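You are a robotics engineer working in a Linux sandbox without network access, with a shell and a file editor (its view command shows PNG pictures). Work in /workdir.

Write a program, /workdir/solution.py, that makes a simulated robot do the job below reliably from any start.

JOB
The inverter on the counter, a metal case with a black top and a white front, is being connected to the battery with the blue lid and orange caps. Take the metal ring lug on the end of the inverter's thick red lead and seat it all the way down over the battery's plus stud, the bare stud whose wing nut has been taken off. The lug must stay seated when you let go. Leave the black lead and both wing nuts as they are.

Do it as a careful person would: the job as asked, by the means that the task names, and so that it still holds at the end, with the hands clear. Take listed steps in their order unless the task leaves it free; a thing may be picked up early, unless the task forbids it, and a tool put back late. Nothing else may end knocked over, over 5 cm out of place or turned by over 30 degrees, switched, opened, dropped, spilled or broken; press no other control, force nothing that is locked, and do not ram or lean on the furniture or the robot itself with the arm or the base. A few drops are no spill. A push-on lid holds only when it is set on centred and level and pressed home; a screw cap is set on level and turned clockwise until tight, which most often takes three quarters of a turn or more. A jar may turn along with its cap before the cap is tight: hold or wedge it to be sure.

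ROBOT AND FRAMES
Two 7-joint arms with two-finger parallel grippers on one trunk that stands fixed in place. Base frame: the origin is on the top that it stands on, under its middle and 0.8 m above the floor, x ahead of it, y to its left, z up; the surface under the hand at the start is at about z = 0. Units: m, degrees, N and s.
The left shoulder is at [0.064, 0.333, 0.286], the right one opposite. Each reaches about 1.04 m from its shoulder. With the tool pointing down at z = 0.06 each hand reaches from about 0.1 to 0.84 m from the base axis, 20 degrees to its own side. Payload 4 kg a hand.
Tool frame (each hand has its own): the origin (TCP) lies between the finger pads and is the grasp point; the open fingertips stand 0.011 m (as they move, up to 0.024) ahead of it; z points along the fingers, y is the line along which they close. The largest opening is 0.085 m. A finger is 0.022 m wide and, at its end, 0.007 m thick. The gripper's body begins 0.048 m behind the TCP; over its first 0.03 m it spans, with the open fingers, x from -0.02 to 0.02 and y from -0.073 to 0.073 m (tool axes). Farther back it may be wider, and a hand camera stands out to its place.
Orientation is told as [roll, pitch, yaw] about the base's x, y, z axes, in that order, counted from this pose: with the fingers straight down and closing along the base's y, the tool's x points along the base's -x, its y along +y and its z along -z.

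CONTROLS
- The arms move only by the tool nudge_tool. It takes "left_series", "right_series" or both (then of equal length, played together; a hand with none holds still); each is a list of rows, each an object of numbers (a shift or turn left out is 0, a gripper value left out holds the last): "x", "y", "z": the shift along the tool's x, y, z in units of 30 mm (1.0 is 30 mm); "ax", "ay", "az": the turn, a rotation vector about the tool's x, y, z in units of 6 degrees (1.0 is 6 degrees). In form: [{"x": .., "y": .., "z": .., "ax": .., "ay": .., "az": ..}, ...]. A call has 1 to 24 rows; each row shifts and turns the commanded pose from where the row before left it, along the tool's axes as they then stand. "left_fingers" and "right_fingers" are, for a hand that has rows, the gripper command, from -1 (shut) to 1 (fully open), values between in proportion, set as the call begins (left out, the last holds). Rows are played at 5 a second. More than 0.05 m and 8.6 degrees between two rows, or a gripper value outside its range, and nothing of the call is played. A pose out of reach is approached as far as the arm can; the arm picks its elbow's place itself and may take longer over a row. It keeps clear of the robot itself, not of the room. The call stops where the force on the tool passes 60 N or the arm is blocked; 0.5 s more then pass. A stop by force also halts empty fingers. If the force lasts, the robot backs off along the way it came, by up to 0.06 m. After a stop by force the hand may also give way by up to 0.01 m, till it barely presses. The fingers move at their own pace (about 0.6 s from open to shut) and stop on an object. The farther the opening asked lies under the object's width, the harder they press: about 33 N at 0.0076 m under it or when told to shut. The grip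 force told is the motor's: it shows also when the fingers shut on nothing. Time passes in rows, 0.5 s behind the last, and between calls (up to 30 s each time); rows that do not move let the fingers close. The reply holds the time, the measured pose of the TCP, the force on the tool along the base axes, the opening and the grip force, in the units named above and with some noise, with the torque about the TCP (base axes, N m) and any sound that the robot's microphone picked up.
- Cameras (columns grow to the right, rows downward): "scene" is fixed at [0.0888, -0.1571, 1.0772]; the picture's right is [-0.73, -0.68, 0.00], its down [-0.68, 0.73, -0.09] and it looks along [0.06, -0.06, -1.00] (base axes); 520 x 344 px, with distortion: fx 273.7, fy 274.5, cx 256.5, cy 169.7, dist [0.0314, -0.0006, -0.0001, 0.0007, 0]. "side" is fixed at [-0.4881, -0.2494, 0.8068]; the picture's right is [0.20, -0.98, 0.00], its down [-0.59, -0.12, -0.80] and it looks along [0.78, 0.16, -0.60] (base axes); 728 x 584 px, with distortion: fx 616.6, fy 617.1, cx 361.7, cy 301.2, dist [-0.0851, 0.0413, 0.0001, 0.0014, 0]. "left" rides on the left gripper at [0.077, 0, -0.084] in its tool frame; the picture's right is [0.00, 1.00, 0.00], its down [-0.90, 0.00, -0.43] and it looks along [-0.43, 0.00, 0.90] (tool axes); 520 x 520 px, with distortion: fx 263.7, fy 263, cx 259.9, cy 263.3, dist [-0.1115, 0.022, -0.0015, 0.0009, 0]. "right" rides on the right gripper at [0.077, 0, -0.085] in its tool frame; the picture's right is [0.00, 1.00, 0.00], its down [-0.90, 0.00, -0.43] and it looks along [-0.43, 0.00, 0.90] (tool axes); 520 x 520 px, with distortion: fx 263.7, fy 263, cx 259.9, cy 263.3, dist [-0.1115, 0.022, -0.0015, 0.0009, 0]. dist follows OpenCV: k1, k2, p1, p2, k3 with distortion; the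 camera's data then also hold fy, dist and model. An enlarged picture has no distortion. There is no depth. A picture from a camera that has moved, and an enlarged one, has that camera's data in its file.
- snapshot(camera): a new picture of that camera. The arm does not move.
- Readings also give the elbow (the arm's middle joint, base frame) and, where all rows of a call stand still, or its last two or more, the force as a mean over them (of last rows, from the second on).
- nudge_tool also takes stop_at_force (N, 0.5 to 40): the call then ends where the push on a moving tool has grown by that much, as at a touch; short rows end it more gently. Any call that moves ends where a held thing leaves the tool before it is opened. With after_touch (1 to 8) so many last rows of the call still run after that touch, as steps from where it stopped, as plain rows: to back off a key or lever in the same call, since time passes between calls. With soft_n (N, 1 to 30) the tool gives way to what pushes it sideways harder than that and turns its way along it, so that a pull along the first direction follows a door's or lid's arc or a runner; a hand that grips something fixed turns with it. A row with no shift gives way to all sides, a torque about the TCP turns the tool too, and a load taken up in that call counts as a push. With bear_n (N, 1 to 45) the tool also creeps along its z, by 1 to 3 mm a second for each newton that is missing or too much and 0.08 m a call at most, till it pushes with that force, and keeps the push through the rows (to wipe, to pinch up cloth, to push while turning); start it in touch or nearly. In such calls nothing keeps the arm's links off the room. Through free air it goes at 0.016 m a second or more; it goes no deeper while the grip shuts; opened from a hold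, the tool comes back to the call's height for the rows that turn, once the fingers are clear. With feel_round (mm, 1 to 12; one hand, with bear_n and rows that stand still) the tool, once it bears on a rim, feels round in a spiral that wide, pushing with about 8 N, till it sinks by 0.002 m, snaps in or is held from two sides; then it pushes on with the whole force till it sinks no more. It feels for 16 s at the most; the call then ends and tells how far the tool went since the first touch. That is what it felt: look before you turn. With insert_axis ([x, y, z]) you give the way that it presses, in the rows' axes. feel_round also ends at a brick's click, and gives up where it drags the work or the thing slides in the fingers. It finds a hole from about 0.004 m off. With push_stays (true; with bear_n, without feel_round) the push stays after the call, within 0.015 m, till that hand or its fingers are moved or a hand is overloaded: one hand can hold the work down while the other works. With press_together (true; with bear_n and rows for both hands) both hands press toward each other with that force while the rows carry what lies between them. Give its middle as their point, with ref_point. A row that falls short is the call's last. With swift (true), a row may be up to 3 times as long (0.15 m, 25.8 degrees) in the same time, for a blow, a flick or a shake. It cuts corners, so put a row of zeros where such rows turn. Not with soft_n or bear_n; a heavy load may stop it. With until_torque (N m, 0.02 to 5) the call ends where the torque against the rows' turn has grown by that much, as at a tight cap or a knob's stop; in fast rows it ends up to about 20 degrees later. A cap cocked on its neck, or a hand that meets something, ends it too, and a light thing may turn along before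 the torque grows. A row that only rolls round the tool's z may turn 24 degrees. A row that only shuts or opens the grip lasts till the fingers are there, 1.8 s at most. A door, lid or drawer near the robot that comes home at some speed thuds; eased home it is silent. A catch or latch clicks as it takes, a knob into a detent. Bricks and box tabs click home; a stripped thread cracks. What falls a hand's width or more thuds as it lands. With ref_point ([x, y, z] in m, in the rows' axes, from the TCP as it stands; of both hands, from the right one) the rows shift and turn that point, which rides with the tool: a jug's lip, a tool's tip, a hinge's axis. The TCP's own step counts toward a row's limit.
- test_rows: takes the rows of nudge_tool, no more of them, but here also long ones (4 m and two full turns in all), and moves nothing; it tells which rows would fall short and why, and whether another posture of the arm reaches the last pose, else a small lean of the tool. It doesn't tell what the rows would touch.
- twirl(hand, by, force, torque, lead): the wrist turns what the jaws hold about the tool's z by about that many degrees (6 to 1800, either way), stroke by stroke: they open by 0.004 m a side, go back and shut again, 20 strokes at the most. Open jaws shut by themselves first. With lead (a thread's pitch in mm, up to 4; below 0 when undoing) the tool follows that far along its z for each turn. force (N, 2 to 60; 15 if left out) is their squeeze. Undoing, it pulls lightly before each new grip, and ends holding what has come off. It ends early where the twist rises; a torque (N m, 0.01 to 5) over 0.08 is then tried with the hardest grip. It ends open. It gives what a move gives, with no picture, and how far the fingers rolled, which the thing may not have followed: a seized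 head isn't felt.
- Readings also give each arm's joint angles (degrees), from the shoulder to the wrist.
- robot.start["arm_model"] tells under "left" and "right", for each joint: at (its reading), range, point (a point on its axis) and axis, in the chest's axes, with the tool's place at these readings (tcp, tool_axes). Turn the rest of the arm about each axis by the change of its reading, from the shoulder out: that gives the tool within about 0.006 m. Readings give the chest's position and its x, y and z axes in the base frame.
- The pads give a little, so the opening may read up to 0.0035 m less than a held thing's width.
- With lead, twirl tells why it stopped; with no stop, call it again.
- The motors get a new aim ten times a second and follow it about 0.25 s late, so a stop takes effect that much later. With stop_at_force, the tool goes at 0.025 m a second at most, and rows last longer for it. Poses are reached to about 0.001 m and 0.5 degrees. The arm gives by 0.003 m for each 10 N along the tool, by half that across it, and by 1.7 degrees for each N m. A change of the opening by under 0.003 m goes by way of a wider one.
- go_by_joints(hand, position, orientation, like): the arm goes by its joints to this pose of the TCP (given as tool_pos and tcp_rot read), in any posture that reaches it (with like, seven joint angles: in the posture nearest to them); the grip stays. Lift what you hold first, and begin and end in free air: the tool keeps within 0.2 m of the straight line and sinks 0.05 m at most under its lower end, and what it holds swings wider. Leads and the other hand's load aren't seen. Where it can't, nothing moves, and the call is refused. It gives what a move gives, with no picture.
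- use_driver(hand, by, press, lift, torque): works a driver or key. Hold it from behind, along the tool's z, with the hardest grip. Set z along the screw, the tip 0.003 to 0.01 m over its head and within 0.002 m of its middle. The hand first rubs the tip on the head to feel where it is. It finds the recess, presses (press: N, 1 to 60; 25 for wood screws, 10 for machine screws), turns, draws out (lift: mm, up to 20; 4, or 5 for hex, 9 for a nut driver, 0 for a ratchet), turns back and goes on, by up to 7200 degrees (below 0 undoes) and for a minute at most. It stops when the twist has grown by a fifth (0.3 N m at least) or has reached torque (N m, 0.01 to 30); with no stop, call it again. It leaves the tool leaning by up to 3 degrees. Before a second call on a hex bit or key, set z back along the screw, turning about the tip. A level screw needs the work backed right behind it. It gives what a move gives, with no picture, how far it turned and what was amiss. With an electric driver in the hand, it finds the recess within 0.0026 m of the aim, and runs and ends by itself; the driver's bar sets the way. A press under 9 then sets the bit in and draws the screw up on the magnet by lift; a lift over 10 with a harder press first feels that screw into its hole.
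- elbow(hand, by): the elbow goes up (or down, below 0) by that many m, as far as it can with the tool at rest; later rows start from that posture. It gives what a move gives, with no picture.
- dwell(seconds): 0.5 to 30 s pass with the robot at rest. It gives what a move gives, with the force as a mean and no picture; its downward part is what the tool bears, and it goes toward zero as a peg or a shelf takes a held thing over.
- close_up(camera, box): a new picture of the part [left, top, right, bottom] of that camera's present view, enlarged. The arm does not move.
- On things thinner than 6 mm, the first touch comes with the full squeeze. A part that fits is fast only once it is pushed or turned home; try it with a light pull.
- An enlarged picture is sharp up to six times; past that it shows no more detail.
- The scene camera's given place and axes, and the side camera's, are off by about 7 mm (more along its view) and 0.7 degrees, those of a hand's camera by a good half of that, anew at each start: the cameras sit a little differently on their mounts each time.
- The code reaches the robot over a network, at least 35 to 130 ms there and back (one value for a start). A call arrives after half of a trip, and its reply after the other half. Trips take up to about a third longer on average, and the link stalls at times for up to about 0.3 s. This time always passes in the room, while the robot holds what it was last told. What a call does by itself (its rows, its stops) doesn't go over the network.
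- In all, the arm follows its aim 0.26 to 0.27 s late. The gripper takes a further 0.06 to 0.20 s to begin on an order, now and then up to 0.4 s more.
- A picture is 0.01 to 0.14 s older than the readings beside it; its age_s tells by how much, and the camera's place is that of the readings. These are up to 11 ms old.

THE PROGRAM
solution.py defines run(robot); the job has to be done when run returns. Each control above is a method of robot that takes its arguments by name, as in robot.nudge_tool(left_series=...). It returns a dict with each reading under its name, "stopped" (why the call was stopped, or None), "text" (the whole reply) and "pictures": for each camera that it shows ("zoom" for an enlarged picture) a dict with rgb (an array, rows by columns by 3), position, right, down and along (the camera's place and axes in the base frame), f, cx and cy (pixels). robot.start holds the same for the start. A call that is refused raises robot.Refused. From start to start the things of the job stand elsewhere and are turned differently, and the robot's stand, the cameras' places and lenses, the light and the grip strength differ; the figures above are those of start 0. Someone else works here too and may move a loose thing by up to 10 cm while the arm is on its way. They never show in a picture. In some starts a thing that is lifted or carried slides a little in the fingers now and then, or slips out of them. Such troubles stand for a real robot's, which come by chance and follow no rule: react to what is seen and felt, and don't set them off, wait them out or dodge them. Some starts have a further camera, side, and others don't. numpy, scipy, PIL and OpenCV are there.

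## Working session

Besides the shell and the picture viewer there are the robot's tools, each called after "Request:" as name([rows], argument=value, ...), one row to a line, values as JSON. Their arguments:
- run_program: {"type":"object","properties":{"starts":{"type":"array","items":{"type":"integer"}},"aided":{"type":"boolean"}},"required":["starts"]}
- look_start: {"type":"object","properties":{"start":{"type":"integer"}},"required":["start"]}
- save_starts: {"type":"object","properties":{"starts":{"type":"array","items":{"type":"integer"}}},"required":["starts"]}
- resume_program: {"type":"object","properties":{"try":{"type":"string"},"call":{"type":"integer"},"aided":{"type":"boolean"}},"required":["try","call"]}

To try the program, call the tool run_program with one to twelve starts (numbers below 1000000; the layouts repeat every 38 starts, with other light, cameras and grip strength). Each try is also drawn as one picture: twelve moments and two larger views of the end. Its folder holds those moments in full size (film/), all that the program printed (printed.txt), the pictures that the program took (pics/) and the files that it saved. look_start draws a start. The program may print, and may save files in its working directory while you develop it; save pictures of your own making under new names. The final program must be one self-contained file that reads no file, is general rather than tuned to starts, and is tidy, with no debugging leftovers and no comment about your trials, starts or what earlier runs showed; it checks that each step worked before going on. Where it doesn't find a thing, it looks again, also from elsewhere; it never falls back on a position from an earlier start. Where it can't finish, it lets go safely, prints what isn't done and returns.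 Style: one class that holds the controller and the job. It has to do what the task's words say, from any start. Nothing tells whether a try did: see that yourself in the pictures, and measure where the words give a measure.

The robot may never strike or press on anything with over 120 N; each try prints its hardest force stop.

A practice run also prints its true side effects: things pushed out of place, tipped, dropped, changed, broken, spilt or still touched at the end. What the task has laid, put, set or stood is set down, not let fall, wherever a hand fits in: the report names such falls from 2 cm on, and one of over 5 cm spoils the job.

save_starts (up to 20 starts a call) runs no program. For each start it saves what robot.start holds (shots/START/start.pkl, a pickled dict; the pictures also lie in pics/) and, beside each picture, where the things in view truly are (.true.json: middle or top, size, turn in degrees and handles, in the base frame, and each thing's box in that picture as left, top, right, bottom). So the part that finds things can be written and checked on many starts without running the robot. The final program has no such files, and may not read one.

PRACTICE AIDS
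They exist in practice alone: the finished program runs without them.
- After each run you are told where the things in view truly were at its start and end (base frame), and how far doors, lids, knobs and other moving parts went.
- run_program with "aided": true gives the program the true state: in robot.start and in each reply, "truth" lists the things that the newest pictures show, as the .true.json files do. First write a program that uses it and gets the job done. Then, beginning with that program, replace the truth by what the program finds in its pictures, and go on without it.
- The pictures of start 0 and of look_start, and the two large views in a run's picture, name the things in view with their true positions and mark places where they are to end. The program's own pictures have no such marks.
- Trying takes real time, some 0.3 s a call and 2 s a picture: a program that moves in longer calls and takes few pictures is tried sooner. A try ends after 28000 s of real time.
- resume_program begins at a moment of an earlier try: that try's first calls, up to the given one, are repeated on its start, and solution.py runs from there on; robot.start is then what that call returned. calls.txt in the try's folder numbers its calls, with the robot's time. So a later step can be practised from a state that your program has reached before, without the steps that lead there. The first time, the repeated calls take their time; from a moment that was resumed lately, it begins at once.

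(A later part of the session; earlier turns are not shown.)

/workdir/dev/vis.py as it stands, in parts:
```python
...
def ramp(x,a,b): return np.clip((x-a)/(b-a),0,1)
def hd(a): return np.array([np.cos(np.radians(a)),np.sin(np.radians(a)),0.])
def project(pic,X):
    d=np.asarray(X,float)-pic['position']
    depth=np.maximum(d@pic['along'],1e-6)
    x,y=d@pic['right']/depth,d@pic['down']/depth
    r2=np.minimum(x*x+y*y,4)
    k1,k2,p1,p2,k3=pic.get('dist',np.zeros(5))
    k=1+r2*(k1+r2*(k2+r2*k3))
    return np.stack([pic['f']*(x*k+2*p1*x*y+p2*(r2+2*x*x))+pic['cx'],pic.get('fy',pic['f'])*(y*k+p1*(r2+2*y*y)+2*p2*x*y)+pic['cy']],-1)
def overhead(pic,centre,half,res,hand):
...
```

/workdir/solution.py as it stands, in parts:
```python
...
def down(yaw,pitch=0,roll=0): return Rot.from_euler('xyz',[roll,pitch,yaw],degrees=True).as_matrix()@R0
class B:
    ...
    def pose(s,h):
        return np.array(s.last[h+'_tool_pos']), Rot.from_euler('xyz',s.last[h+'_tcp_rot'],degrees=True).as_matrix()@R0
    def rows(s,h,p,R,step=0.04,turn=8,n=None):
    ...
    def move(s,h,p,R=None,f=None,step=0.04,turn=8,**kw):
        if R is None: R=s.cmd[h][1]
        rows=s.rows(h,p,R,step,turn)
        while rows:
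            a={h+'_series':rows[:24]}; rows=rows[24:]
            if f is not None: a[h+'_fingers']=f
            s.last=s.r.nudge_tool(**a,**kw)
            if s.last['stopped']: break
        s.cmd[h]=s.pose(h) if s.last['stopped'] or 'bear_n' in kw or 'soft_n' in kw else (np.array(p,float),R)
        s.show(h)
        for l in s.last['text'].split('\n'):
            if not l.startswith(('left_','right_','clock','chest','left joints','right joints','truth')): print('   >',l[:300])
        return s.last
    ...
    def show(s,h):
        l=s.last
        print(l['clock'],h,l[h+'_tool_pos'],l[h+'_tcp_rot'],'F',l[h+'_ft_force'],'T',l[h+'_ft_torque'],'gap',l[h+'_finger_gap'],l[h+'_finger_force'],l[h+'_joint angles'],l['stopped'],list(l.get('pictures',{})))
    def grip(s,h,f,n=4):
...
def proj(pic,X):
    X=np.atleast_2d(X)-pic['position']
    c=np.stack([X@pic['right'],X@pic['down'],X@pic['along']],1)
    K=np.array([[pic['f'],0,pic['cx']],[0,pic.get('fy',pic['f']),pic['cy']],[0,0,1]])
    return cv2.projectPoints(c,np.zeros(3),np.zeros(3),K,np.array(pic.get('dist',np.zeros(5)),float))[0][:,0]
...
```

View /workdir/dev/o.png

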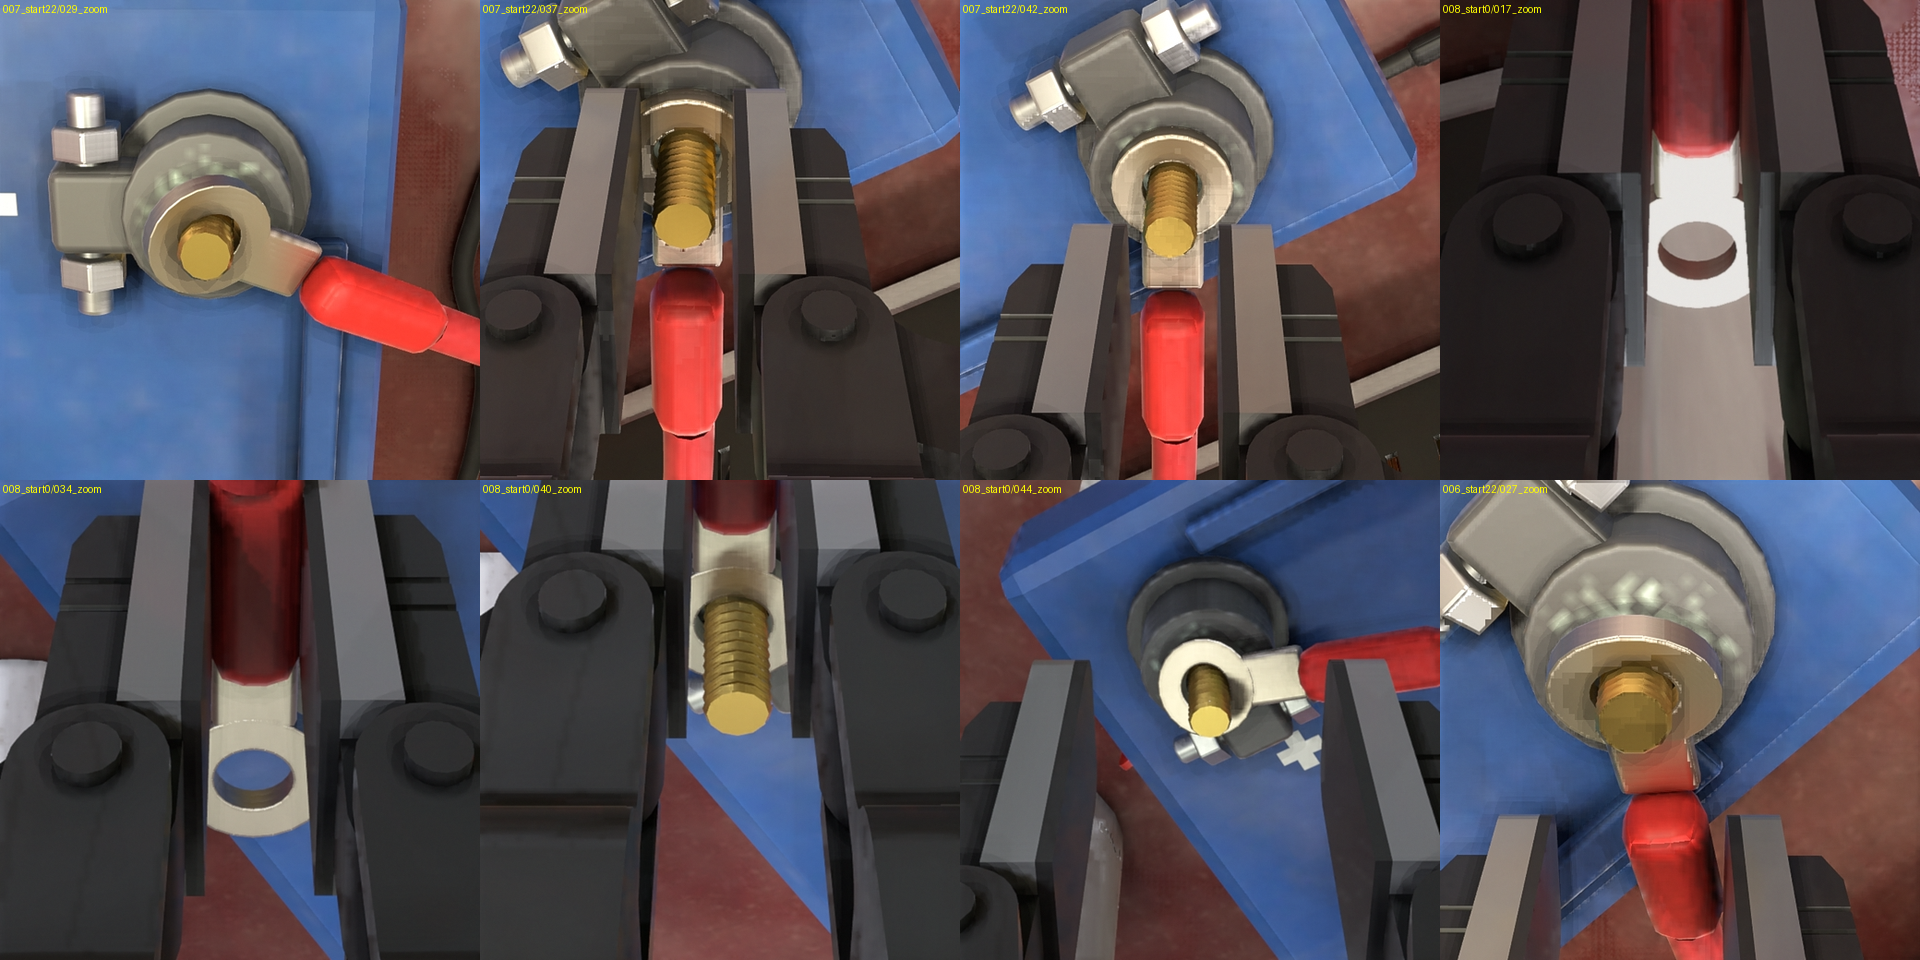

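```bash
cd /workdir && cat > dev/t2.py <<'E'
import sys,json,pickle,glob,time; sys.path.insert(0,'dev')
from vis import *
from scipy import ndimage
def cands(pic,centre,half,res=0.0015):
    im,seen=overhead(pic,centre,half,res,True)
    r,g,b=np.moveaxis(im+6,-1,0)
    level=np.median(pic['rgb'][...,0])
    excess=(r-g)/level; tint=(r-g)/(r+g); light=np.log(g)
    n=int(0.05/res); a=np.arange(-n,n+1)*res; x,y=np.meshgrid(a,a)
    best=np.full(seen.shape,-9.); arg=np.zeros(seen.shape)
    def mean(f,m): return cv2.filter2D(f,-1,(m/m.sum()).astype(np.float32))
    for yaw in range(0,360,10):
        c,s,_=hd(yaw); u,v=c*x+s*y,c*y-s*x; rr=np.hypot(u,v)
        along=(u<-0.021)&(u>-0.044)
        sleeve=mean(excess,along&(abs(v)<0.0035))
        side=np.maximum(mean(excess,along&(abs(v-0.0085)<0.002)),mean(excess,along&(abs(v+0.0085)<0.002)))
        metal=((rr>0.0055)&(rr<0.009))|((u<-0.006)&(u>-0.016)&(abs(v)<0.0035))
        hole=rr<0.0035; out=(rr>0.011)&(rr<0.014)&(u>-0.008)
        ridge=(sleeve-side)/np.maximum(sleeve,0.3)
        end=(sleeve-mean(excess,(u<-0.006)&(u>-0.016)&(abs(v)<0.0035)))/np.maximum(sleeve,0.3)
        ring=np.minimum(mean(tint,hole),mean(tint,out))-mean(tint,metal)
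        shine=mean(light,metal)-np.maximum(mean(light,hole),mean(light,out))
        sc=ramp(ridge,0,0.5)*ramp(end,0.2,0.9)*ramp(sleeve,0.3,0.8)*(0.25+0.35*ramp(ring,0,0.12)+0.4*ramp(shine,0,0.5))
        arg[sc>best]=yaw; best=np.maximum(best,sc)
    best*=seen
    pk=np.argwhere((best==ndimage.maximum_filter(best,15))&(best>0.05))
    return sorted([(best[i,j],centre+np.r_[(np.array([j,i])-(len(best)-1)/2)*res,0],arg[i,j]) for i,j in pk],key=lambda c:-c[0])
if __name__=='__main__':
  for s in range(38):
    d=pickle.load(open(f'shots/{s}/start.pkl','rb'))
    T={}
    for f in glob.glob(f'shots/{s}/pics/*.true.json'):
        for x in json.load(open(f))['things']: T[x['name']]=x
    l=T["shut inverter's red lug"]; ring=np.array(l['centre'])+0.0185*hd(l['yaw'])
    o=f'{s:2d} '
    for h in('left','right'):
        pic=d['pictures'][h]; uv=project(pic,ring); t=time.time()
        if not(5<uv[0]<515 and 5<uv[1]<295): continue
        cs=cands(pic,np.r_[np.round(ring[:2],1),0.005],0.3)
        good=[c[0] for c in cs if np.linalg.norm(c[1]-ring)<0.02 and abs((c[2]-l['yaw']+180)%360-180)<30]
        bad=[c for c in cs if np.linalg.norm(c[1]-ring)>0.03]
        o+=f"| {h} good {max(good+[0]):.2f} bad "+' '.join(f"{c[0]:.2f}{np.round(c[1][:2],2)}" for c in bad[:2])+f' {time.time()-t:.1f}s '
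    print(o)
E
python3 dev/t2.py; python3 - <<'E'
import json,glob
T={}
for f in glob.glob('/workdir/shots/[0-5]/pics/*.true.json'):
    for x in json.load(open(f))['things']: T[x['name']]=x
for k,x in T.items():
    if 'drawer' not in k and 'cap of' not in k: print(k,x.get('centre'),x.get('size'),x.get('yaw'))
E
```

```text
 0 | left good 0.72 bad 0.48[ 0.21 -0.1 ] 0.46[ 0.18 -0.12] 7.8s | right good 0.85 bad 0.36[ 0.28 -0.14] 0.33[ 0.27 -0.23] 8.8s 
 1 | left good 0.85 bad 0.39[ 0.15 -0.28] 0.37[0.36 0.01] 8.2s | right good 0.62 bad 0.40[ 0.39 -0.07] 0.38[ 0.37 -0.07] 8.0s 
 2 | right good 0.64 bad 0.35[0.2  0.04] 0.26[ 0.13 -0.3 ] 8.3s 
 3 | left good 0.89 bad 0.38[0.2  0.03] 0.28[ 0.14 -0.29] 7.9s | right good 0.21 bad 0.33[0.48 0.02] 0.29[0.45 0.05] 8.3s 
 4 | left good 0.74 bad 0.63[0.52 0.18] 0.53[0.58 0.05] 8.0s | right good 0.00 bad 0.57[0.53 0.18] 0.51[0.59 0.05] 7.4s 
 5 | left good 0.67 bad 0.33[ 0.24 -0.09] 0.28[ 0.24 -0.1 ] 5.9s | right good 0.65 bad 0.26[ 0.14 -0.3 ] 0.25[ 0.24 -0.1 ] 6.1s 
 6 | left good 0.75 bad 0.39[ 0.5  -0.09] 0.35[ 0.51 -0.11] 8.0s | right good 0.75 bad 0.43[ 0.49 -0.09] 0.28[ 0.5  -0.14] 6.9s 
 7 | left good 0.93 bad 0.74[0.51 0.18] 0.54[0.58 0.03] 6.0s | right good 0.00 bad 0.49[0.58 0.03] 0.46[0.58 0.05] 6.6s 
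 8 | left good 0.61 bad 0.20[ 0.38 -0.01] 0.18[0.36 0.15] 7.0s | right good 0.42 bad 0.23[ 0.41 -0.07] 0.20[ 0.44 -0.22] 6.3s 
 9 | right good 0.80 bad 0.81[ 0.34 -0.02] 0.53[ 0.27 -0.02] 7.1s 
10 | left good 0.87 bad 0.26[ 0.36 -0.12] 0.26[ 0.36 -0.11] 7.7s | right good 0.57 bad 0.20[ 0.37 -0.12] 0.17[ 0.39 -0.13] 8.1s 
11 | left good 0.87 bad 0.21[0.27 0.  ] 0.20[0.31 0.01] 7.9s | right good 0.70 bad 0.23[ 0.23 -0.02] 0.22[0.46 0.01] 6.2s 
12 | right good 0.23 bad 0.35[ 0.27 -0.1 ] 0.27[ 0.28 -0.12] 7.3s 
13 | left good 0.73 bad 0.30[0.24 0.  ] 0.27[ 0.34 -0.01] 7.3s | right good 0.81 bad 0.30[ 0.36 -0.22] 0.23[ 0.35 -0.25] 8.2s 
14 | right good 0.63 bad 0.30[0.22 0.04] 0.22[ 0.14 -0.31] 8.0s 
15 | left good 1.00 bad 0.53[0.2  0.03] 0.40[ 0.29 -0.33] 8.0s | right good 1.00 bad 0.62[0.38 0.  ] 0.38[ 0.46 -0.03] 6.9s 
16 | left good 0.34 bad 0.32[ 0.14 -0.29] 0.32[0.59 0.03] 7.7s | right good 0.27 bad 0.37[ 0.47 -0.12] 0.31[0.53 0.13] 7.6s 
17 | left good 0.83 bad 0.25[0.35 0.  ] 0.25[ 0.31 -0.  ] 7.5s | right good 0.76 bad 0.38[ 0.13 -0.3 ] 0.33[ 0.37 -0.29] 8.1s 
18 | left good 0.65 bad 0.29[0.2  0.17] 0.25[ 0.4  -0.07] 8.1s | right good 0.60 bad 0.25[ 0.45 -0.21] 0.23[ 0.44 -0.18] 8.1s 
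19 | left good 0.93 bad 0.41[ 0.15 -0.29] 0.35[ 0.14 -0.3 ] 8.0s | right good 0.99 bad 0.29[0.26 0.01] 0.25[0.44 0.02] 6.9s 
20 
21 | left good 1.00 bad 0.56[ 0.14 -0.3 ] 0.49[ 0.13 -0.3 ] 6.2s | right good 0.68 bad 0.25[0.42 0.05] 0.25[ 0.49 -0.36] 6.4s 
22 | left good 1.00 bad 0.54[ 0.16 -0.29] 0.32[ 0.14 -0.29] 8.0s | right good 0.79 bad 0.17[0.3  0.02] 0.17[ 0.23 -0.01] 8.3s 
23 | left good 0.82 bad 0.49[0.59 0.05] 0.45[0.27 0.01] 7.8s | right good 0.00 bad 0.54[0.53 0.14] 0.27[ 0.28 -0.  ] 7.6s 
24 | left good 0.96 bad 0.48[0.34 0.01] 0.41[0.53 0.06] 6.0s | right good 0.00 bad 0.37[ 0.26 -0.21] 0.36[ 0.16 -0.32] 6.6s 
25 | right good 0.76 bad 0.60[ 0.25 -0.05] 0.46[ 0.27 -0.04] 5.6s 
26 | left good 0.93 bad 0.57[0.19 0.41] 0.46[0.15 0.1 ] 6.3s 
27 | right good 0.87 bad 0.79[0.32 0.41] 0.78[0.29 0.41] 7.4s 
28 | left good 0.90 bad 0.56[ 0.4 -0.1] 0.43[ 0.36 -0.11] 7.8s | right good 0.00 bad 0.24[ 0.45 -0.08] 0.21[0.41 0.07] 7.5s 
29 | left good 0.31 bad 0.32[0.51 0.19] 0.21[ 0.4 -0.1] 6.6s | right good 0.00 bad 0.37[ 0.46 -0.08] 0.35[ 0.46 -0.06] 6.3s 
30 | right good 0.55 bad 0.28[ 0.24 -0.06] 0.19[ 0.19 -0.09] 8.1s 
31 | left good 0.78 bad 0.54[ 0.2  -0.11] 0.47[ 0.21 -0.09] 8.1s | right good 0.82 bad 0.45[ 0.23 -0.07] 0.38[ 0.26 -0.06] 8.4s 
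32 | right good 0.76 bad 0.19[0.13 0.03] 0.15[0.2  0.01] 7.7s 
33 | left good 0.83 bad 0.58[ 0.16 -0.29] 0.53[0.17 0.01] 6.2s | right good 0.37 bad 0.25[ 0.1  -0.01] 0.23[ 0.1  -0.03] 6.2s 
34 | left good 0.76 bad 0.38[ 0.14 -0.29] 0.34[ 0.26 -0.3 ] 6.2s | right good 0.73 bad 0.50[ 0.36 -0.03] 0.47[ 0.32 -0.03] 7.7s 
35 | right good 0.68 bad 0.28[ 0.09 -0.05] 0.27[ 0.14 -0.3 ] 7.9s 
36 | left good 0.87 bad 0.35[0.58 0.04] 0.35[ 0.14 -0.28] 6.8s | right good 0.00 bad 0.36[0.58 0.07] 0.34[0.58 0.04] 7.1s 
37 | left good 0.97 bad 0.34[ 0.15 -0.29] 0.32[ 0.33 -0.11] 8.4s | right good 0.92 bad 0.33[ 0.25 -0.15] 0.30[ 0.23 -0.2 ] 7.8s 
shut inverter's red lug [0.139, -0.151, 0.005] [0.056, 0.019, 0.01] -73.0
blue test battery [0.341, -0.299, 0.117] [0.26, 0.17, 0.234] 86.0
nut [0.655, -0.547, 0.336] [0.019, 0.016, 0.008] -85.0
black wing nut [0.285, -0.394, 0.229] [0.039, 0.017, 0.02] 86.0
shut inverter's cover screw [0.21, 0.05, 0.146] [0.008, 0.008, 0.012] -90.0
shut inverter's cover [0.325, 0.18, 0.088] [0.31, 0.243, 0.119] -90.0
shut inverter fuse cap [0.479, 0.08, 0.083] [0.018, 0.018, 0.032] -90.0
lid [0.68, -0.15, 0.209] [0.04, 0.04, 0.016] -90.0
battery water bottle [0.68, -0.15, 0.107] [0.078, 0.078, 0.213] -90.0
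shut inverter's black lead [0.468, 0.016, 0.009] None None
washer [0.619, -0.66, 0.333] [0.024, 0.024, 0.003] -100.0
shut inverter charge rate switch [0.171, 0.09, 0.109] None None
```

```bash
cd /workdir && cat > dev/main.py <<'E'
"""Seats the ring lug of the inverter's red lead on the battery's plus stud.

A pose is [x, y, z, heading, pitch, roll] in metres and degrees. A hand's heading is the way its
camera stands out and a lug's is the way its ring points; a lug's place is the middle of the ring's
upper face. The battery and the inverter each have a place and a heading only.
"""
import itertools
from types import SimpleNamespace

import cv2
import numpy as np
from scipy.optimize import differential_evolution, least_squares
from scipy.spatial.transform import Rotation

# The robot.
SHOULDER = {"left": np.array([0.06, 0.33, 0.286]), "right": np.array([0.06, -0.33, 0.286])}
OTHER = {"left": "right", "right": "left"}
FINGERS_DOWN = np.diag([1.0, -1.0, -1.0])
FINGERTIP = 0.0235
WRIST = 0.31
HAND_BALLS = np.array(  # x, y, z and radius in the tool frame
    [(x * a, y * b, z, r) for a in (-1, 1) for b in (-1, 1) for x, y, z, r in (
        (0.007, 0.015, 0.019, 0.005), (0.005, 0.020, -0.005, 0.008), (0.009, 0.035, -0.030, 0.011),
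        (0.009, 0.045, -0.050, 0.012), (0.009, 0.054, -0.070, 0.012), (0.009, 0.035, -0.090, 0.022))]
    + [(0.085, 0, -0.098, 0.019), (0.060, 0, -0.110, 0.018), (-0.038, 0, -0.102, 0.025)]
    + [(0.058, y, -0.153, 0.021) for y in (-0.03, 0, 0.03)]
    + [(0, 0, -z, 0.04 if z < 0.2 else 0.048) for z in np.arange(0.11, 0.34, 0.03)])

# The things of the job, each in its own frame.
LID_TOP, CAP_TOP, POST_TOP, STUD_TOP, INVERTER_TOP = 0.203, 0.223, 0.2165, 0.234, 0.149
CAPS = [(u, v) for u in (-0.015, 0.04, 0.095) for v in (-0.042, 0.042)]
PLUS, MINUS = (-0.098, -0.05), (-0.098, 0.05)
LEAD_EXIT = (0.165, -0.12, 0.04)
LEAD_LENGTH = 0.435
RING_RADIUS, HOLE_RADIUS, RING_THICKNESS = 0.0095, 0.00475, 0.003
SLEEVE = np.array([-0.0325, 0, 0.0022])
SLEEVE_RADIUS = 0.0052

# Heights of the TCP, and how far the battery may be eased towards the inverter.
TRAVEL, SURVEY = 0.31, 0.42
MAX_SHIFT, MAX_TURN = 0.044, 26


class Setback(Exception):
    """A step did not work; the job is taken up again from what is then seen."""


class LugJob:
    def __init__(self, robot):
        self.robot = robot
        self.state = robot.start
        self.heading, self.mount, self.mount_error = {}, {}, {}
        for hand in SHOULDER:
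            place = np.array(self.state[hand + "_tool_pos"])
            twist = self.state[hand + "_joint angles"][6] * self.state["arm_model"][hand]["axis"][6][2]
            self.heading[hand] = self.azimuth(hand, place) + twist
            axes, camera = self.tool_axes(self.pose(hand)), self.state["pictures"][hand]
            self.mount[hand] = axes.T @ (camera["position"] - place), axes.T @ self.camera_axes(camera)
        self.battery = self.battery_home = self.inverter = self.stud = None
        self.snapped = False

    # ---------------------------------------------------------------- geometry

    @staticmethod
    def wrap(angle):
        return (angle + 180) % 360 - 180

    @staticmethod
    def ramp(value, zero, one):
        return np.clip((value - zero) / (one - zero), 0, 1)

    @staticmethod
    def direction(angle):
        return np.array([np.cos(np.radians(angle)), np.sin(np.radians(angle)), 0])

    @staticmethod
    def bearing(vector):
        return np.degrees(np.arctan2(vector[..., 1], vector[..., 0]))

    @staticmethod
    def axes(pose):
        return Rotation.from_euler("ZYX", np.asarray(pose)[..., 3:], degrees=True).as_matrix()

    def tool_axes(self, pose):
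        return self.axes(pose) @ FINGERS_DOWN

    def as_pose(self, place, axes, near):
        """The pose with these axes, its heading taken within half a turn of `near`."""
        heading, pitch, roll = Rotation.from_matrix(axes).as_euler("ZYX", degrees=True)
        return np.array([*place, near + self.wrap(heading - near), pitch, roll])

    def point_on(self, thing, u, v, z=0.0):
        return np.array([thing[0], thing[1], z]) + u * self.direction(thing[2]) + v * self.direction(thing[2] + 90)

    def azimuth(self, hand, place):
        return self.bearing(place[..., :3] - SHOULDER[hand])

    def wrist(self, pose):
        return pose[..., :3] + WRIST * self.axes(pose)[..., 2]

    def upright(self, hand, place, z, twist):
        """Fingers down over a place, the wrist turned by `twist` from the middle of its range."""
        return np.array([place[0], place[1], z, self.azimuth(hand, place) + twist, 0, 0])

    # ---------------------------------------------------------------- moving

    def pose(self, hand):
        turned = Rotation.from_euler("xyz", self.state[hand + "_tcp_rot"], degrees=True).as_matrix()
        pose = self.as_pose(self.state[hand + "_tool_pos"], turned @ np.diag([-1, -1, 1]), self.heading[hand])
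        self.heading[hand] = pose[3]
        return pose

    def rows(self, start, goal, step):
        change = abs(goal - start)
        count = int(max(np.linalg.norm(change[:3]) / step, change[3:].sum() / 7.5)) + 1
        poses = np.linspace(start, goal, count + 1)
        back = self.tool_axes(poses).transpose(0, 2, 1)
        shifts = np.einsum("nij,nj->ni", back[:-1], np.diff(poses[:, :3], axis=0)) / 0.03
        turns = Rotation.from_matrix(back[:-1] @ self.tool_axes(poses[1:])).as_rotvec(degrees=True) / 6
        return [dict(zip(("x", "y", "z", "ax", "ay", "az"), row)) for row in np.hstack([shifts, turns]).tolist()]

    def play(self, hand, rows, **options):
        """Plays rows and tells whether they were stopped."""
        for first in range(0, len(rows), 22):
            self.state = self.robot.nudge_tool(**{hand + "_series": rows[first:first + 22]}, **options)
            self.pose(hand)
            self.snapped |= "snap" in self.state["text"]
            if self.state["stopped"]:
                return True
        return False

    def move(self, hand, goal, step=0.035, within=0.003, **options):
        """A straight move through free air, repeated from the measured pose till it is there."""
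        for _ in range(6):
            if self.play(hand, self.rows(self.pose(hand), goal, step) + [{}], **options):
                raise Setback(f"the {hand} hand was stopped: {self.state['stopped']}")
            error = self.pose(hand) - goal
            if np.linalg.norm(error[:3]) < within and abs(error[3:]).max() < 1.5:
                return
        if np.linalg.norm(error[:3]) > 0.01 or abs(error[3:]).max() > 5:
            raise Setback(f"the {hand} hand does not reach its pose")

    def shifted(self, hand, shift):
        return self.pose(hand) + np.r_[shift, 0, 0, 0]

    def feel(self, hand, goal, force, step=0.002):
        """Goes slowly towards the goal and tells whether it met something."""
        return self.play(hand, self.rows(self.pose(hand), goal, step), stop_at_force=force)

    def grip(self, hand, gap):
        self.play(hand, [{}] * 4, **{hand + "_fingers": gap / 0.0425 - 1})

    def holding(self, hand):
        return 0.006 < self.state[hand + "_finger_gap"] < 0.015

    def travel(self, hand, goal):
        """Up out of the work, across and down."""
        start = self.pose(hand)
        if start[2] < TRAVEL - 0.03:
            self.move(hand, self.shifted(hand, [0, 0, TRAVEL - 0.02 - start[2]]))
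        if goal[2] < TRAVEL - 0.03:
            self.move(hand, np.r_[goal[:2], TRAVEL - 0.02, goal[3:]])
        self.move(hand, goal)

    def make_room(self, hand, places):
        """Parks the other hand in front of its shoulder, swung aside as far as these places need."""
        idle = OTHER[hand]
        side = np.sign(SHOULDER[idle][1])

        def room(spot):
            return min(np.linalg.norm(spot[:2] - place[:2]) for place in places)

        if room(self.pose(idle)) < 0.3 or abs(self.pose(idle)[1] - SHOULDER[idle][1]) > 0.33 or self.pose(idle)[2] < 0.4 \
                or self.pose(idle)[1] * side < 0.3:
            spots = [SHOULDER[idle] + 0.3 * self.direction(side * angle) for angle in range(0, 106, 15)]
            spot = max(spots, key=lambda spot: min(room(spot), 0.3))
            self.travel(idle, self.upright(idle, spot, SURVEY + 0.02, 0))

    def hover(self, place, z, hand=None):
        """Brings a hand, the best placed one unless told, upright over a place."""
        hand = hand or min(SHOULDER, key=lambda h: abs(np.linalg.norm((place - SHOULDER[h])[:2]) - 0.3))
        self.make_room(hand, [place])
        offset = (place - SHOULDER[hand]) * [1, 1, 0]
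        reach = np.linalg.norm(offset)
        spot = SHOULDER[hand] + offset / reach * np.clip(reach, 0.17, np.sqrt(0.715 ** 2 - (z + 0.024) ** 2))
        twist = 0 if reach > 0.25 else 90 * np.sign(self.pose(hand)[3] - self.azimuth(hand, self.pose(hand)))
        self.travel(hand, self.upright(hand, spot, z, twist))
        return hand

    # ---------------------------------------------------------------- pictures

    @staticmethod
    def camera_axes(picture):
        return np.array([picture["right"], picture["down"], picture["along"]], float).T

    def view(self, picture, hand=None):
        """A picture with its camera, corrected for what is known of the mount's error."""
        error = self.mount_error.get(hand, np.zeros(6))
        axes = self.camera_axes(picture)
        u, _, vt = np.linalg.svd(axes)
        return SimpleNamespace(
            rgb=np.float32(picture["rgb"]), on_hand=hand is not None, place=picture["position"] + axes @ error[:3],
            axes=u @ vt @ Rotation.from_rotvec(error[3:], degrees=True).as_matrix(),
            focal=np.array([picture["f"], picture.get("fy", picture["f"])]),
            centre=np.array([picture["cx"], picture["cy"]]), dist=picture.get("dist", np.zeros(5)))

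    @staticmethod
    def project(view, points):
        local = (points - view.place) @ view.axes
        x, y = np.moveaxis(np.clip(local[..., :2] / np.maximum(local[..., 2:], 1e-6), -1.6, 1.6), -1, 0)
        k1, k2, p1, p2, k3 = view.dist
        r2 = x * x + y * y
        radial = 1 + r2 * (k1 + r2 * (k2 + r2 * k3))
        bent = [x * radial + 2 * p1 * x * y + p2 * (r2 + 2 * x * x), y * radial + p1 * (r2 + 2 * y * y) + 2 * p2 * x * y]
        return np.stack(bent, -1) * view.focal + view.centre

    def sample(self, view, image, points):
        """What an image of this view holds at a two-dimensional array of points."""
        return cv2.remap(image, np.float32(self.project(view, points)), None, cv2.INTER_LINEAR,
                         borderMode=cv2.BORDER_REPLICATE)

    def in_sight(self, view, points):
        pixels, local = self.project(view, points), (points - view.place) @ view.axes
        inside = ((pixels >= 0) & (pixels <= np.array(view.rgb.shape[1::-1]) - 1)).all(-1)
        return inside & (local[..., 1] < 0.14 * local[..., 2]) if view.on_hand else inside

    def look(self, hand, target=None, radius=None):
        """A picture from a hand: the whole view, or enlarged to this radius round a target."""
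        if target is None:
            return self.view(self.robot.snapshot(camera=hand)["pictures"][hand], hand)
        pose, (offset, turn) = self.pose(hand), self.mount[hand]
        camera = self.view(self.robot.start["pictures"][hand])
        camera.place, camera.axes = pose[:3] + self.tool_axes(pose) @ offset, self.tool_axes(pose) @ turn
        size = np.array(camera.rgb.shape[1::-1])
        half = np.clip(camera.focal[0] * radius / ((target - camera.place) @ camera.axes[:, 2]), 40, size.min() / 2)
        middle = np.clip(self.project(camera, target), half, size - half)
        box = np.r_[middle - half, middle + half].astype(int).tolist()
        return self.view(self.robot.close_up(camera=hand, box=box)["pictures"]["zoom"], hand)

    @staticmethod
    def grid(half, cell):
        return np.meshgrid(*(np.arange(-round(h / cell), round(h / cell) + 1) * cell for h in np.broadcast_to(half, 2)))

    def colours(self, rgb, level):
        r, g, b = np.moveaxis(rgb + 4, -1, 0)
        red, warm, hue = (r - g) / (r + g), (r - b) / (r + b), (g - b) / np.maximum(r - b, 1)
        neutral, bright = self.ramp(abs(red), 0.14, 0.06) * self.ramp(abs(warm), 0.25, 0.15), (r + g + b) / 3 / level
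        return dict(blue=self.ramp(-warm, 0.15, 0.35) * self.ramp(b / g, 1.05, 1.2),
                    orange=self.ramp(warm, 0.3, 0.45) * self.ramp(hue, 0.18, 0.3) * self.ramp(hue, 0.8, 0.65),
                    brass=self.ramp(warm, 0.17, 0.33) * self.ramp(hue, 0.4, 0.55),
                    dark=neutral * self.ramp(bright, 1.6, 1.2), white=neutral * self.ramp(bright, 1.4, 1.9))

    def match(self, views, pattern, size, centre, half, cell, headings):
        """The best place and heading, and its score, of a pattern of colours in a level plane."""
        x, y = self.grid(np.add(half, size), cell)
        plane = np.stack([x, y, 0 * x], -1) + centre
        seen = [self.in_sight(view, plane) for view in views]
        colours = [self.colours(self.sample(view, view.rgb, plane), np.median(view.rgb.mean(2))) for view in views]
        maps = {name: np.float32(sum(c[name] * s for c, s in zip(colours, seen)) / np.maximum(sum(seen), 1))
                for name in colours[0]}
        x, y = self.grid(size, cell)
        found = []
        for heading in headings:
            cos, sin, _ = self.direction(heading)
            scores = sum(cv2.matchTemplate(maps[name], np.float32(weights), cv2.TM_CCORR)
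                         for name, weights in pattern(cos * x + sin * y, cos * y - sin * x).items())
            _, score, _, (column, row) = cv2.minMaxLoc(scores)
            found.append((np.r_[plane[row + len(x) // 2, column + len(x) // 2, :2], heading], score))
        return max(found, key=lambda f: f[1])

    @staticmethod
    def battery_pattern(u, v):
        caps = np.min([np.hypot(u - a, v - b) for a, b in CAPS], 0) < 0.0165
        lid = (abs(u) < 0.13) & (abs(v) < 0.085) & ~caps
        rim = (abs(u) < 0.15) & (abs(v) < 0.105) & ~lid & ~caps
        caps, lid, rim = (part / part.sum() for part in (caps, lid, rim))
        return dict(blue=0.5 * lid - 0.25 * rim, orange=0.5 * (caps - lid))

    @staticmethod
    def inverter_pattern(u, v):
        case = (abs(u) < 0.136) & (abs(v) < 0.157)
        rim = (abs(u) < 0.166) & (abs(v) < 0.187) & ~case
        top, front, rim = (part / part.sum() for part in (case & (u > -0.107), case & (u <= -0.107), rim))
        return dict(dark=0.7 * (top - rim) - 0.2 * front, white=0.3 * (front - top) - 0.2 * rim)

    @staticmethod
    def stud_pattern(u, v):
        """The stud's tip, with the start of its shank showing along u."""
        off = np.where(u < 0, np.hypot(u, v), abs(v)) + (u > 0.002)
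        tip, round_it = off < 0.0039, (off >= 0.0039) & (off < 0.006)
        return dict(brass=tip / tip.sum() - round_it / round_it.sum())

    @staticmethod
    def fit(score, start, spread, rounds=70):
        """The pose within `spread` of `start` that scores best, and its score."""
        bounds = np.stack([np.subtract(start, spread), np.add(start, spread)], 1)
        best = differential_evolution(lambda poses: -score(poses.T), bounds, x0=start, popsize=25, maxiter=rounds,
                                      tol=0, seed=0, polish=False, vectorized=True, updating="deferred")
        return best.x, -best.fun

    def placed(self, poses, points):
        return poses[:, None, :3] + np.einsum("nij,pj->npi", self.axes(poses), points)

    def lug_likeness(self, view, poses):
        """How well each pose shows a red sleeve that ends in a bare neck and ring, from 0 to 1."""
        if not hasattr(view, "features"):
            r, g, _ = np.moveaxis(view.rgb + 6, -1, 0)
            view.features = np.float32(np.dstack([(r - g) / np.median(r), (r - g) / (r + g), np.log(g)]))
        along, turn = np.linspace(-0.044, -0.021, 6), np.radians(np.linspace(-135, 135, 10))
        circle = np.stack([np.cos(turn), np.sin(turn), 0 * turn], 1)
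        parts = [[(u, v, SLEEVE[2]) for u in along for v in (-0.003, 0.003)],
                 [(u, 0.0085, SLEEVE[2]) for u in along], [(u, -0.0085, SLEEVE[2]) for u in along],
                 [(u, v, 0) for u in (-0.008, -0.0115, -0.015) for v in (-0.0025, 0.0025)],
                 0.0071 * circle, 0.0025 * circle[::2], 0.0125 * circle]
        values = self.sample(view, view.features, self.placed(poses, np.vstack(parts)))
        sleeve, left, right, neck, ring, hole, outside = (
            part.mean(1).T for part in np.split(values, np.cumsum([len(p) for p in parts[:-1]]), axis=1))
        scale = np.maximum(sleeve[0], 0.3)
        ridge, end = (sleeve[0] - np.maximum(left[0], right[0])) / scale, (sleeve[0] - neck[0]) / scale
        bare, shine = np.minimum(hole[1], outside[1]) - ring[1], ring[2] - np.maximum(hole[2], outside[2])

        def soft(value, scale):
            return np.tanh(np.maximum(value, 0) / scale)

        return soft(ridge, 0.4) * soft(end - 0.2, 0.5) * soft(sleeve[0] - 0.25, 0.5) * (
            0.25 + 0.35 * soft(bare, 0.1) + 0.4 * soft(shine, 0.4))

    def ring_outline(self, view, poses, probe, width=1.0):
        """How well the picture's edges follow the ring's, from 0 to 1, over this width of it."""
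        turn = np.radians(np.arange(5, 360, 10))
        circle = np.stack([np.cos(turn), np.sin(turn), 0 * turn], 1)
        outer = circle[(circle[:, 0] > -0.75) & (2 * RING_RADIUS * abs(circle[:, 1]) < width)]
        edge, normal = np.vstack([HOLE_RADIUS * circle, RING_RADIUS * outer]), np.vstack([-circle, outer])

        def step_across(edge):
            metal, air = (self.sample(view, view.rgb, self.placed(poses, edge + side * probe * normal))
                          for side in (-1, 1))
            step = np.linalg.norm(metal - air, axis=2)
            return metal, step / (step + 25)

        face, upper = step_across(edge)
        _, lower = step_across(edge - [0, 0, RING_THICKNESS])
        sight = np.einsum("nij,ni->nj", self.axes(poses), view.place - poses[:, :3])
        wall = RING_THICKNESS * (sight @ normal.T) / abs(sight[:, 2:])
        mottle = np.linalg.norm(face - np.median(face, 1, keepdims=True), axis=2)
        return (upper + 0.5 * (lower - 0.3) * self.ramp(wall, probe, 2 * probe) - 0.5 * mottle / (mottle + 60)).mean(1)

    # ---------------------------------------------------------------- finding the things

    def locate(self, name, pattern, size, z, known=None):
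        """Finds a large thing in the wide views, then measures it from straight above."""
        views = None if known is not None else [
            self.view(self.robot.snapshot(camera="scene")["pictures"]["scene"]), *map(self.look, SHOULDER)]
        for spot in ([0.35, -0.15, 0], [0.35, 0.15, 0], [0.3, -0.45, 0], [0.3, 0.3, 0], [0.5, 0, 0]):
            if views:
                known, _ = self.match(views, pattern, size, [0.55, 0, z], (0.45, 0.8), 0.008, range(0, 360, 6))
            hand = self.hover(np.r_[known[:2], z], SURVEY)
            above = [self.look(hand)]
            known, _ = self.match(above, pattern, size, [*known[:2], z], 0.12, 0.005, range(0, 360, 4))
            known, score = self.match(above, pattern, size, [*known[:2], z], 0.012, 0.0015,
                                      known[2] + np.arange(-5, 5, 0.5))
            self.note(name, known, score)
            if score > 0.4:
                return known
            views = (views or []) + [self.look(self.hover(np.array(spot), SURVEY))]
        raise Setback(f"the {name} was not found")

    def find_battery(self):
        self.battery = self.locate("battery", self.battery_pattern, 0.19, CAP_TOP - 0.008, self.battery)
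        self.stud = self.point_on(self.battery, *PLUS, STUD_TOP)

    def spot_stud(self, view, near, half):
        """The middle of the stud's tip, or None if no stud shows there."""
        towards = [self.bearing(view.place - near)]
        shown = SimpleNamespace(**{**vars(view), "on_hand": False})
        place, _ = self.match([shown], self.stud_pattern, 0.007, near, half, 0.0004, towards)
        place, score = self.match([shown], self.stud_pattern, 0.007, [*place[:2], STUD_TOP], 0.001, 0.00007, towards)
        self.note("stud", place, score)
        return np.r_[place[:2], STUD_TOP] if score > 0.5 else None

    def calibrate(self, hand):
        """Looks at the stud from all round, which tells its place and how the camera sits."""
        self.make_room(hand, [self.stud])
        self.grip(hand, 0.06)
        sightings = []
        for twist, z, back in ((-110, 0.29, 0.02), (-110, 0.38, 0), (0, 0.29, 0.06), (0, 0.29, 0),
                               (110, 0.38, 0), (110, 0.29, 0.02)):
            pose = self.upright(hand, self.stud, z, twist)
            pose[:3] -= back * self.direction(pose[3])
            if self.strain(hand, pose[None])[0] < 1:
                self.travel(hand, pose)
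                view = self.look(hand, self.stud, 0.03)
                tip = self.spot_stud(view, self.stud, 0.018)
                if tip is not None:
                    sightings.append((view.place, view.axes, (tip - view.place) @ view.axes))
        if len(sightings) < 4:
            raise Setback("the plus stud was not seen from enough sides")

        def misfit(unknown):
            turn, misses = Rotation.from_rotvec(unknown[3:6], degrees=True), []
            for place, axes, ray in sightings:
                origin, way = place + axes @ unknown[:3], axes @ turn.apply(ray)
                misses += list((origin + way * (STUD_TOP - origin[2]) / way[2])[:2] - unknown[6:])
            return np.r_[np.array(misses) / 0.00015, unknown[:3] / 0.003, unknown[3:6] / 0.3]

        best = least_squares(misfit, np.r_[np.zeros(6), self.stud[:2]], x_scale=[0.003] * 3 + [0.3] * 3 + [0.003] * 2)
        self.note("mount", best.x, best.fun)
        if abs(best.fun[:-6]).max() > 6:
            raise Setback("the views of the plus stud disagree")
        self.mount_error[hand], self.stud = best.x[:6], np.r_[best.x[6:], STUD_TOP]

    def lug_candidates(self, view, z):
        """Poses at this height that look like the lug, the likeliest first."""
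        x, y = self.grid(0.25, 0.002)
        plane = np.stack([x, y, 0 * x], -1) + [*view.place[:2], z + SLEEVE[2]]
        red = self.sample(view, view.rgb[..., 0] - view.rgb[..., 1], plane)
        ridge = cv2.morphologyEx(red, cv2.MORPH_TOPHAT, cv2.getStructuringElement(cv2.MORPH_ELLIPSE, (11, 11)))
        ridge *= self.in_sight(view, plane) & (self.lead_needed(plane) < LEAD_LENGTH + 0.06)
        sleeves = plane.reshape(-1, 3)[np.argsort(-ridge, axis=None)[:1500]]
        poses = [np.c_[sleeves - self.axes([0, 0, 0, heading, 0, 0]) @ SLEEVE, np.tile([heading, 0, 0], (len(sleeves), 1))]
                 for heading in range(0, 360, 10)]
        scores = np.concatenate([self.lug_likeness(view, batch) for batch in poses])
        poses, found = np.vstack(poses), []
        while scores.max() > 0.15 and len(found) < 3:
            found.append((poses[scores.argmax()], scores.max()))
            scores[np.linalg.norm(poses[:, :3] - found[-1][0][:3], axis=1) < 0.025] = 0
        return found

    def fit_lug(self, views, start, spread):
        def score(poses):
            return np.mean([self.lug_likeness(view, poses) + self.ring_outline(view, poses, 0.0007)
                            for view in views], 0) / 2 - 0.02 * ((poses[:, 4:] / 25) ** 2).sum(1)

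        return self.fit(score, start, spread)

    def find_lug(self):
        """Searches the counter beside the inverter, then farther off and on top of the things."""
        side = np.sign((self.battery[:2] - self.inverter[:2]) @ self.direction(self.inverter[2] + 90)[:2])
        spots = [self.point_on(self.inverter, u, side * v) for u, v in (
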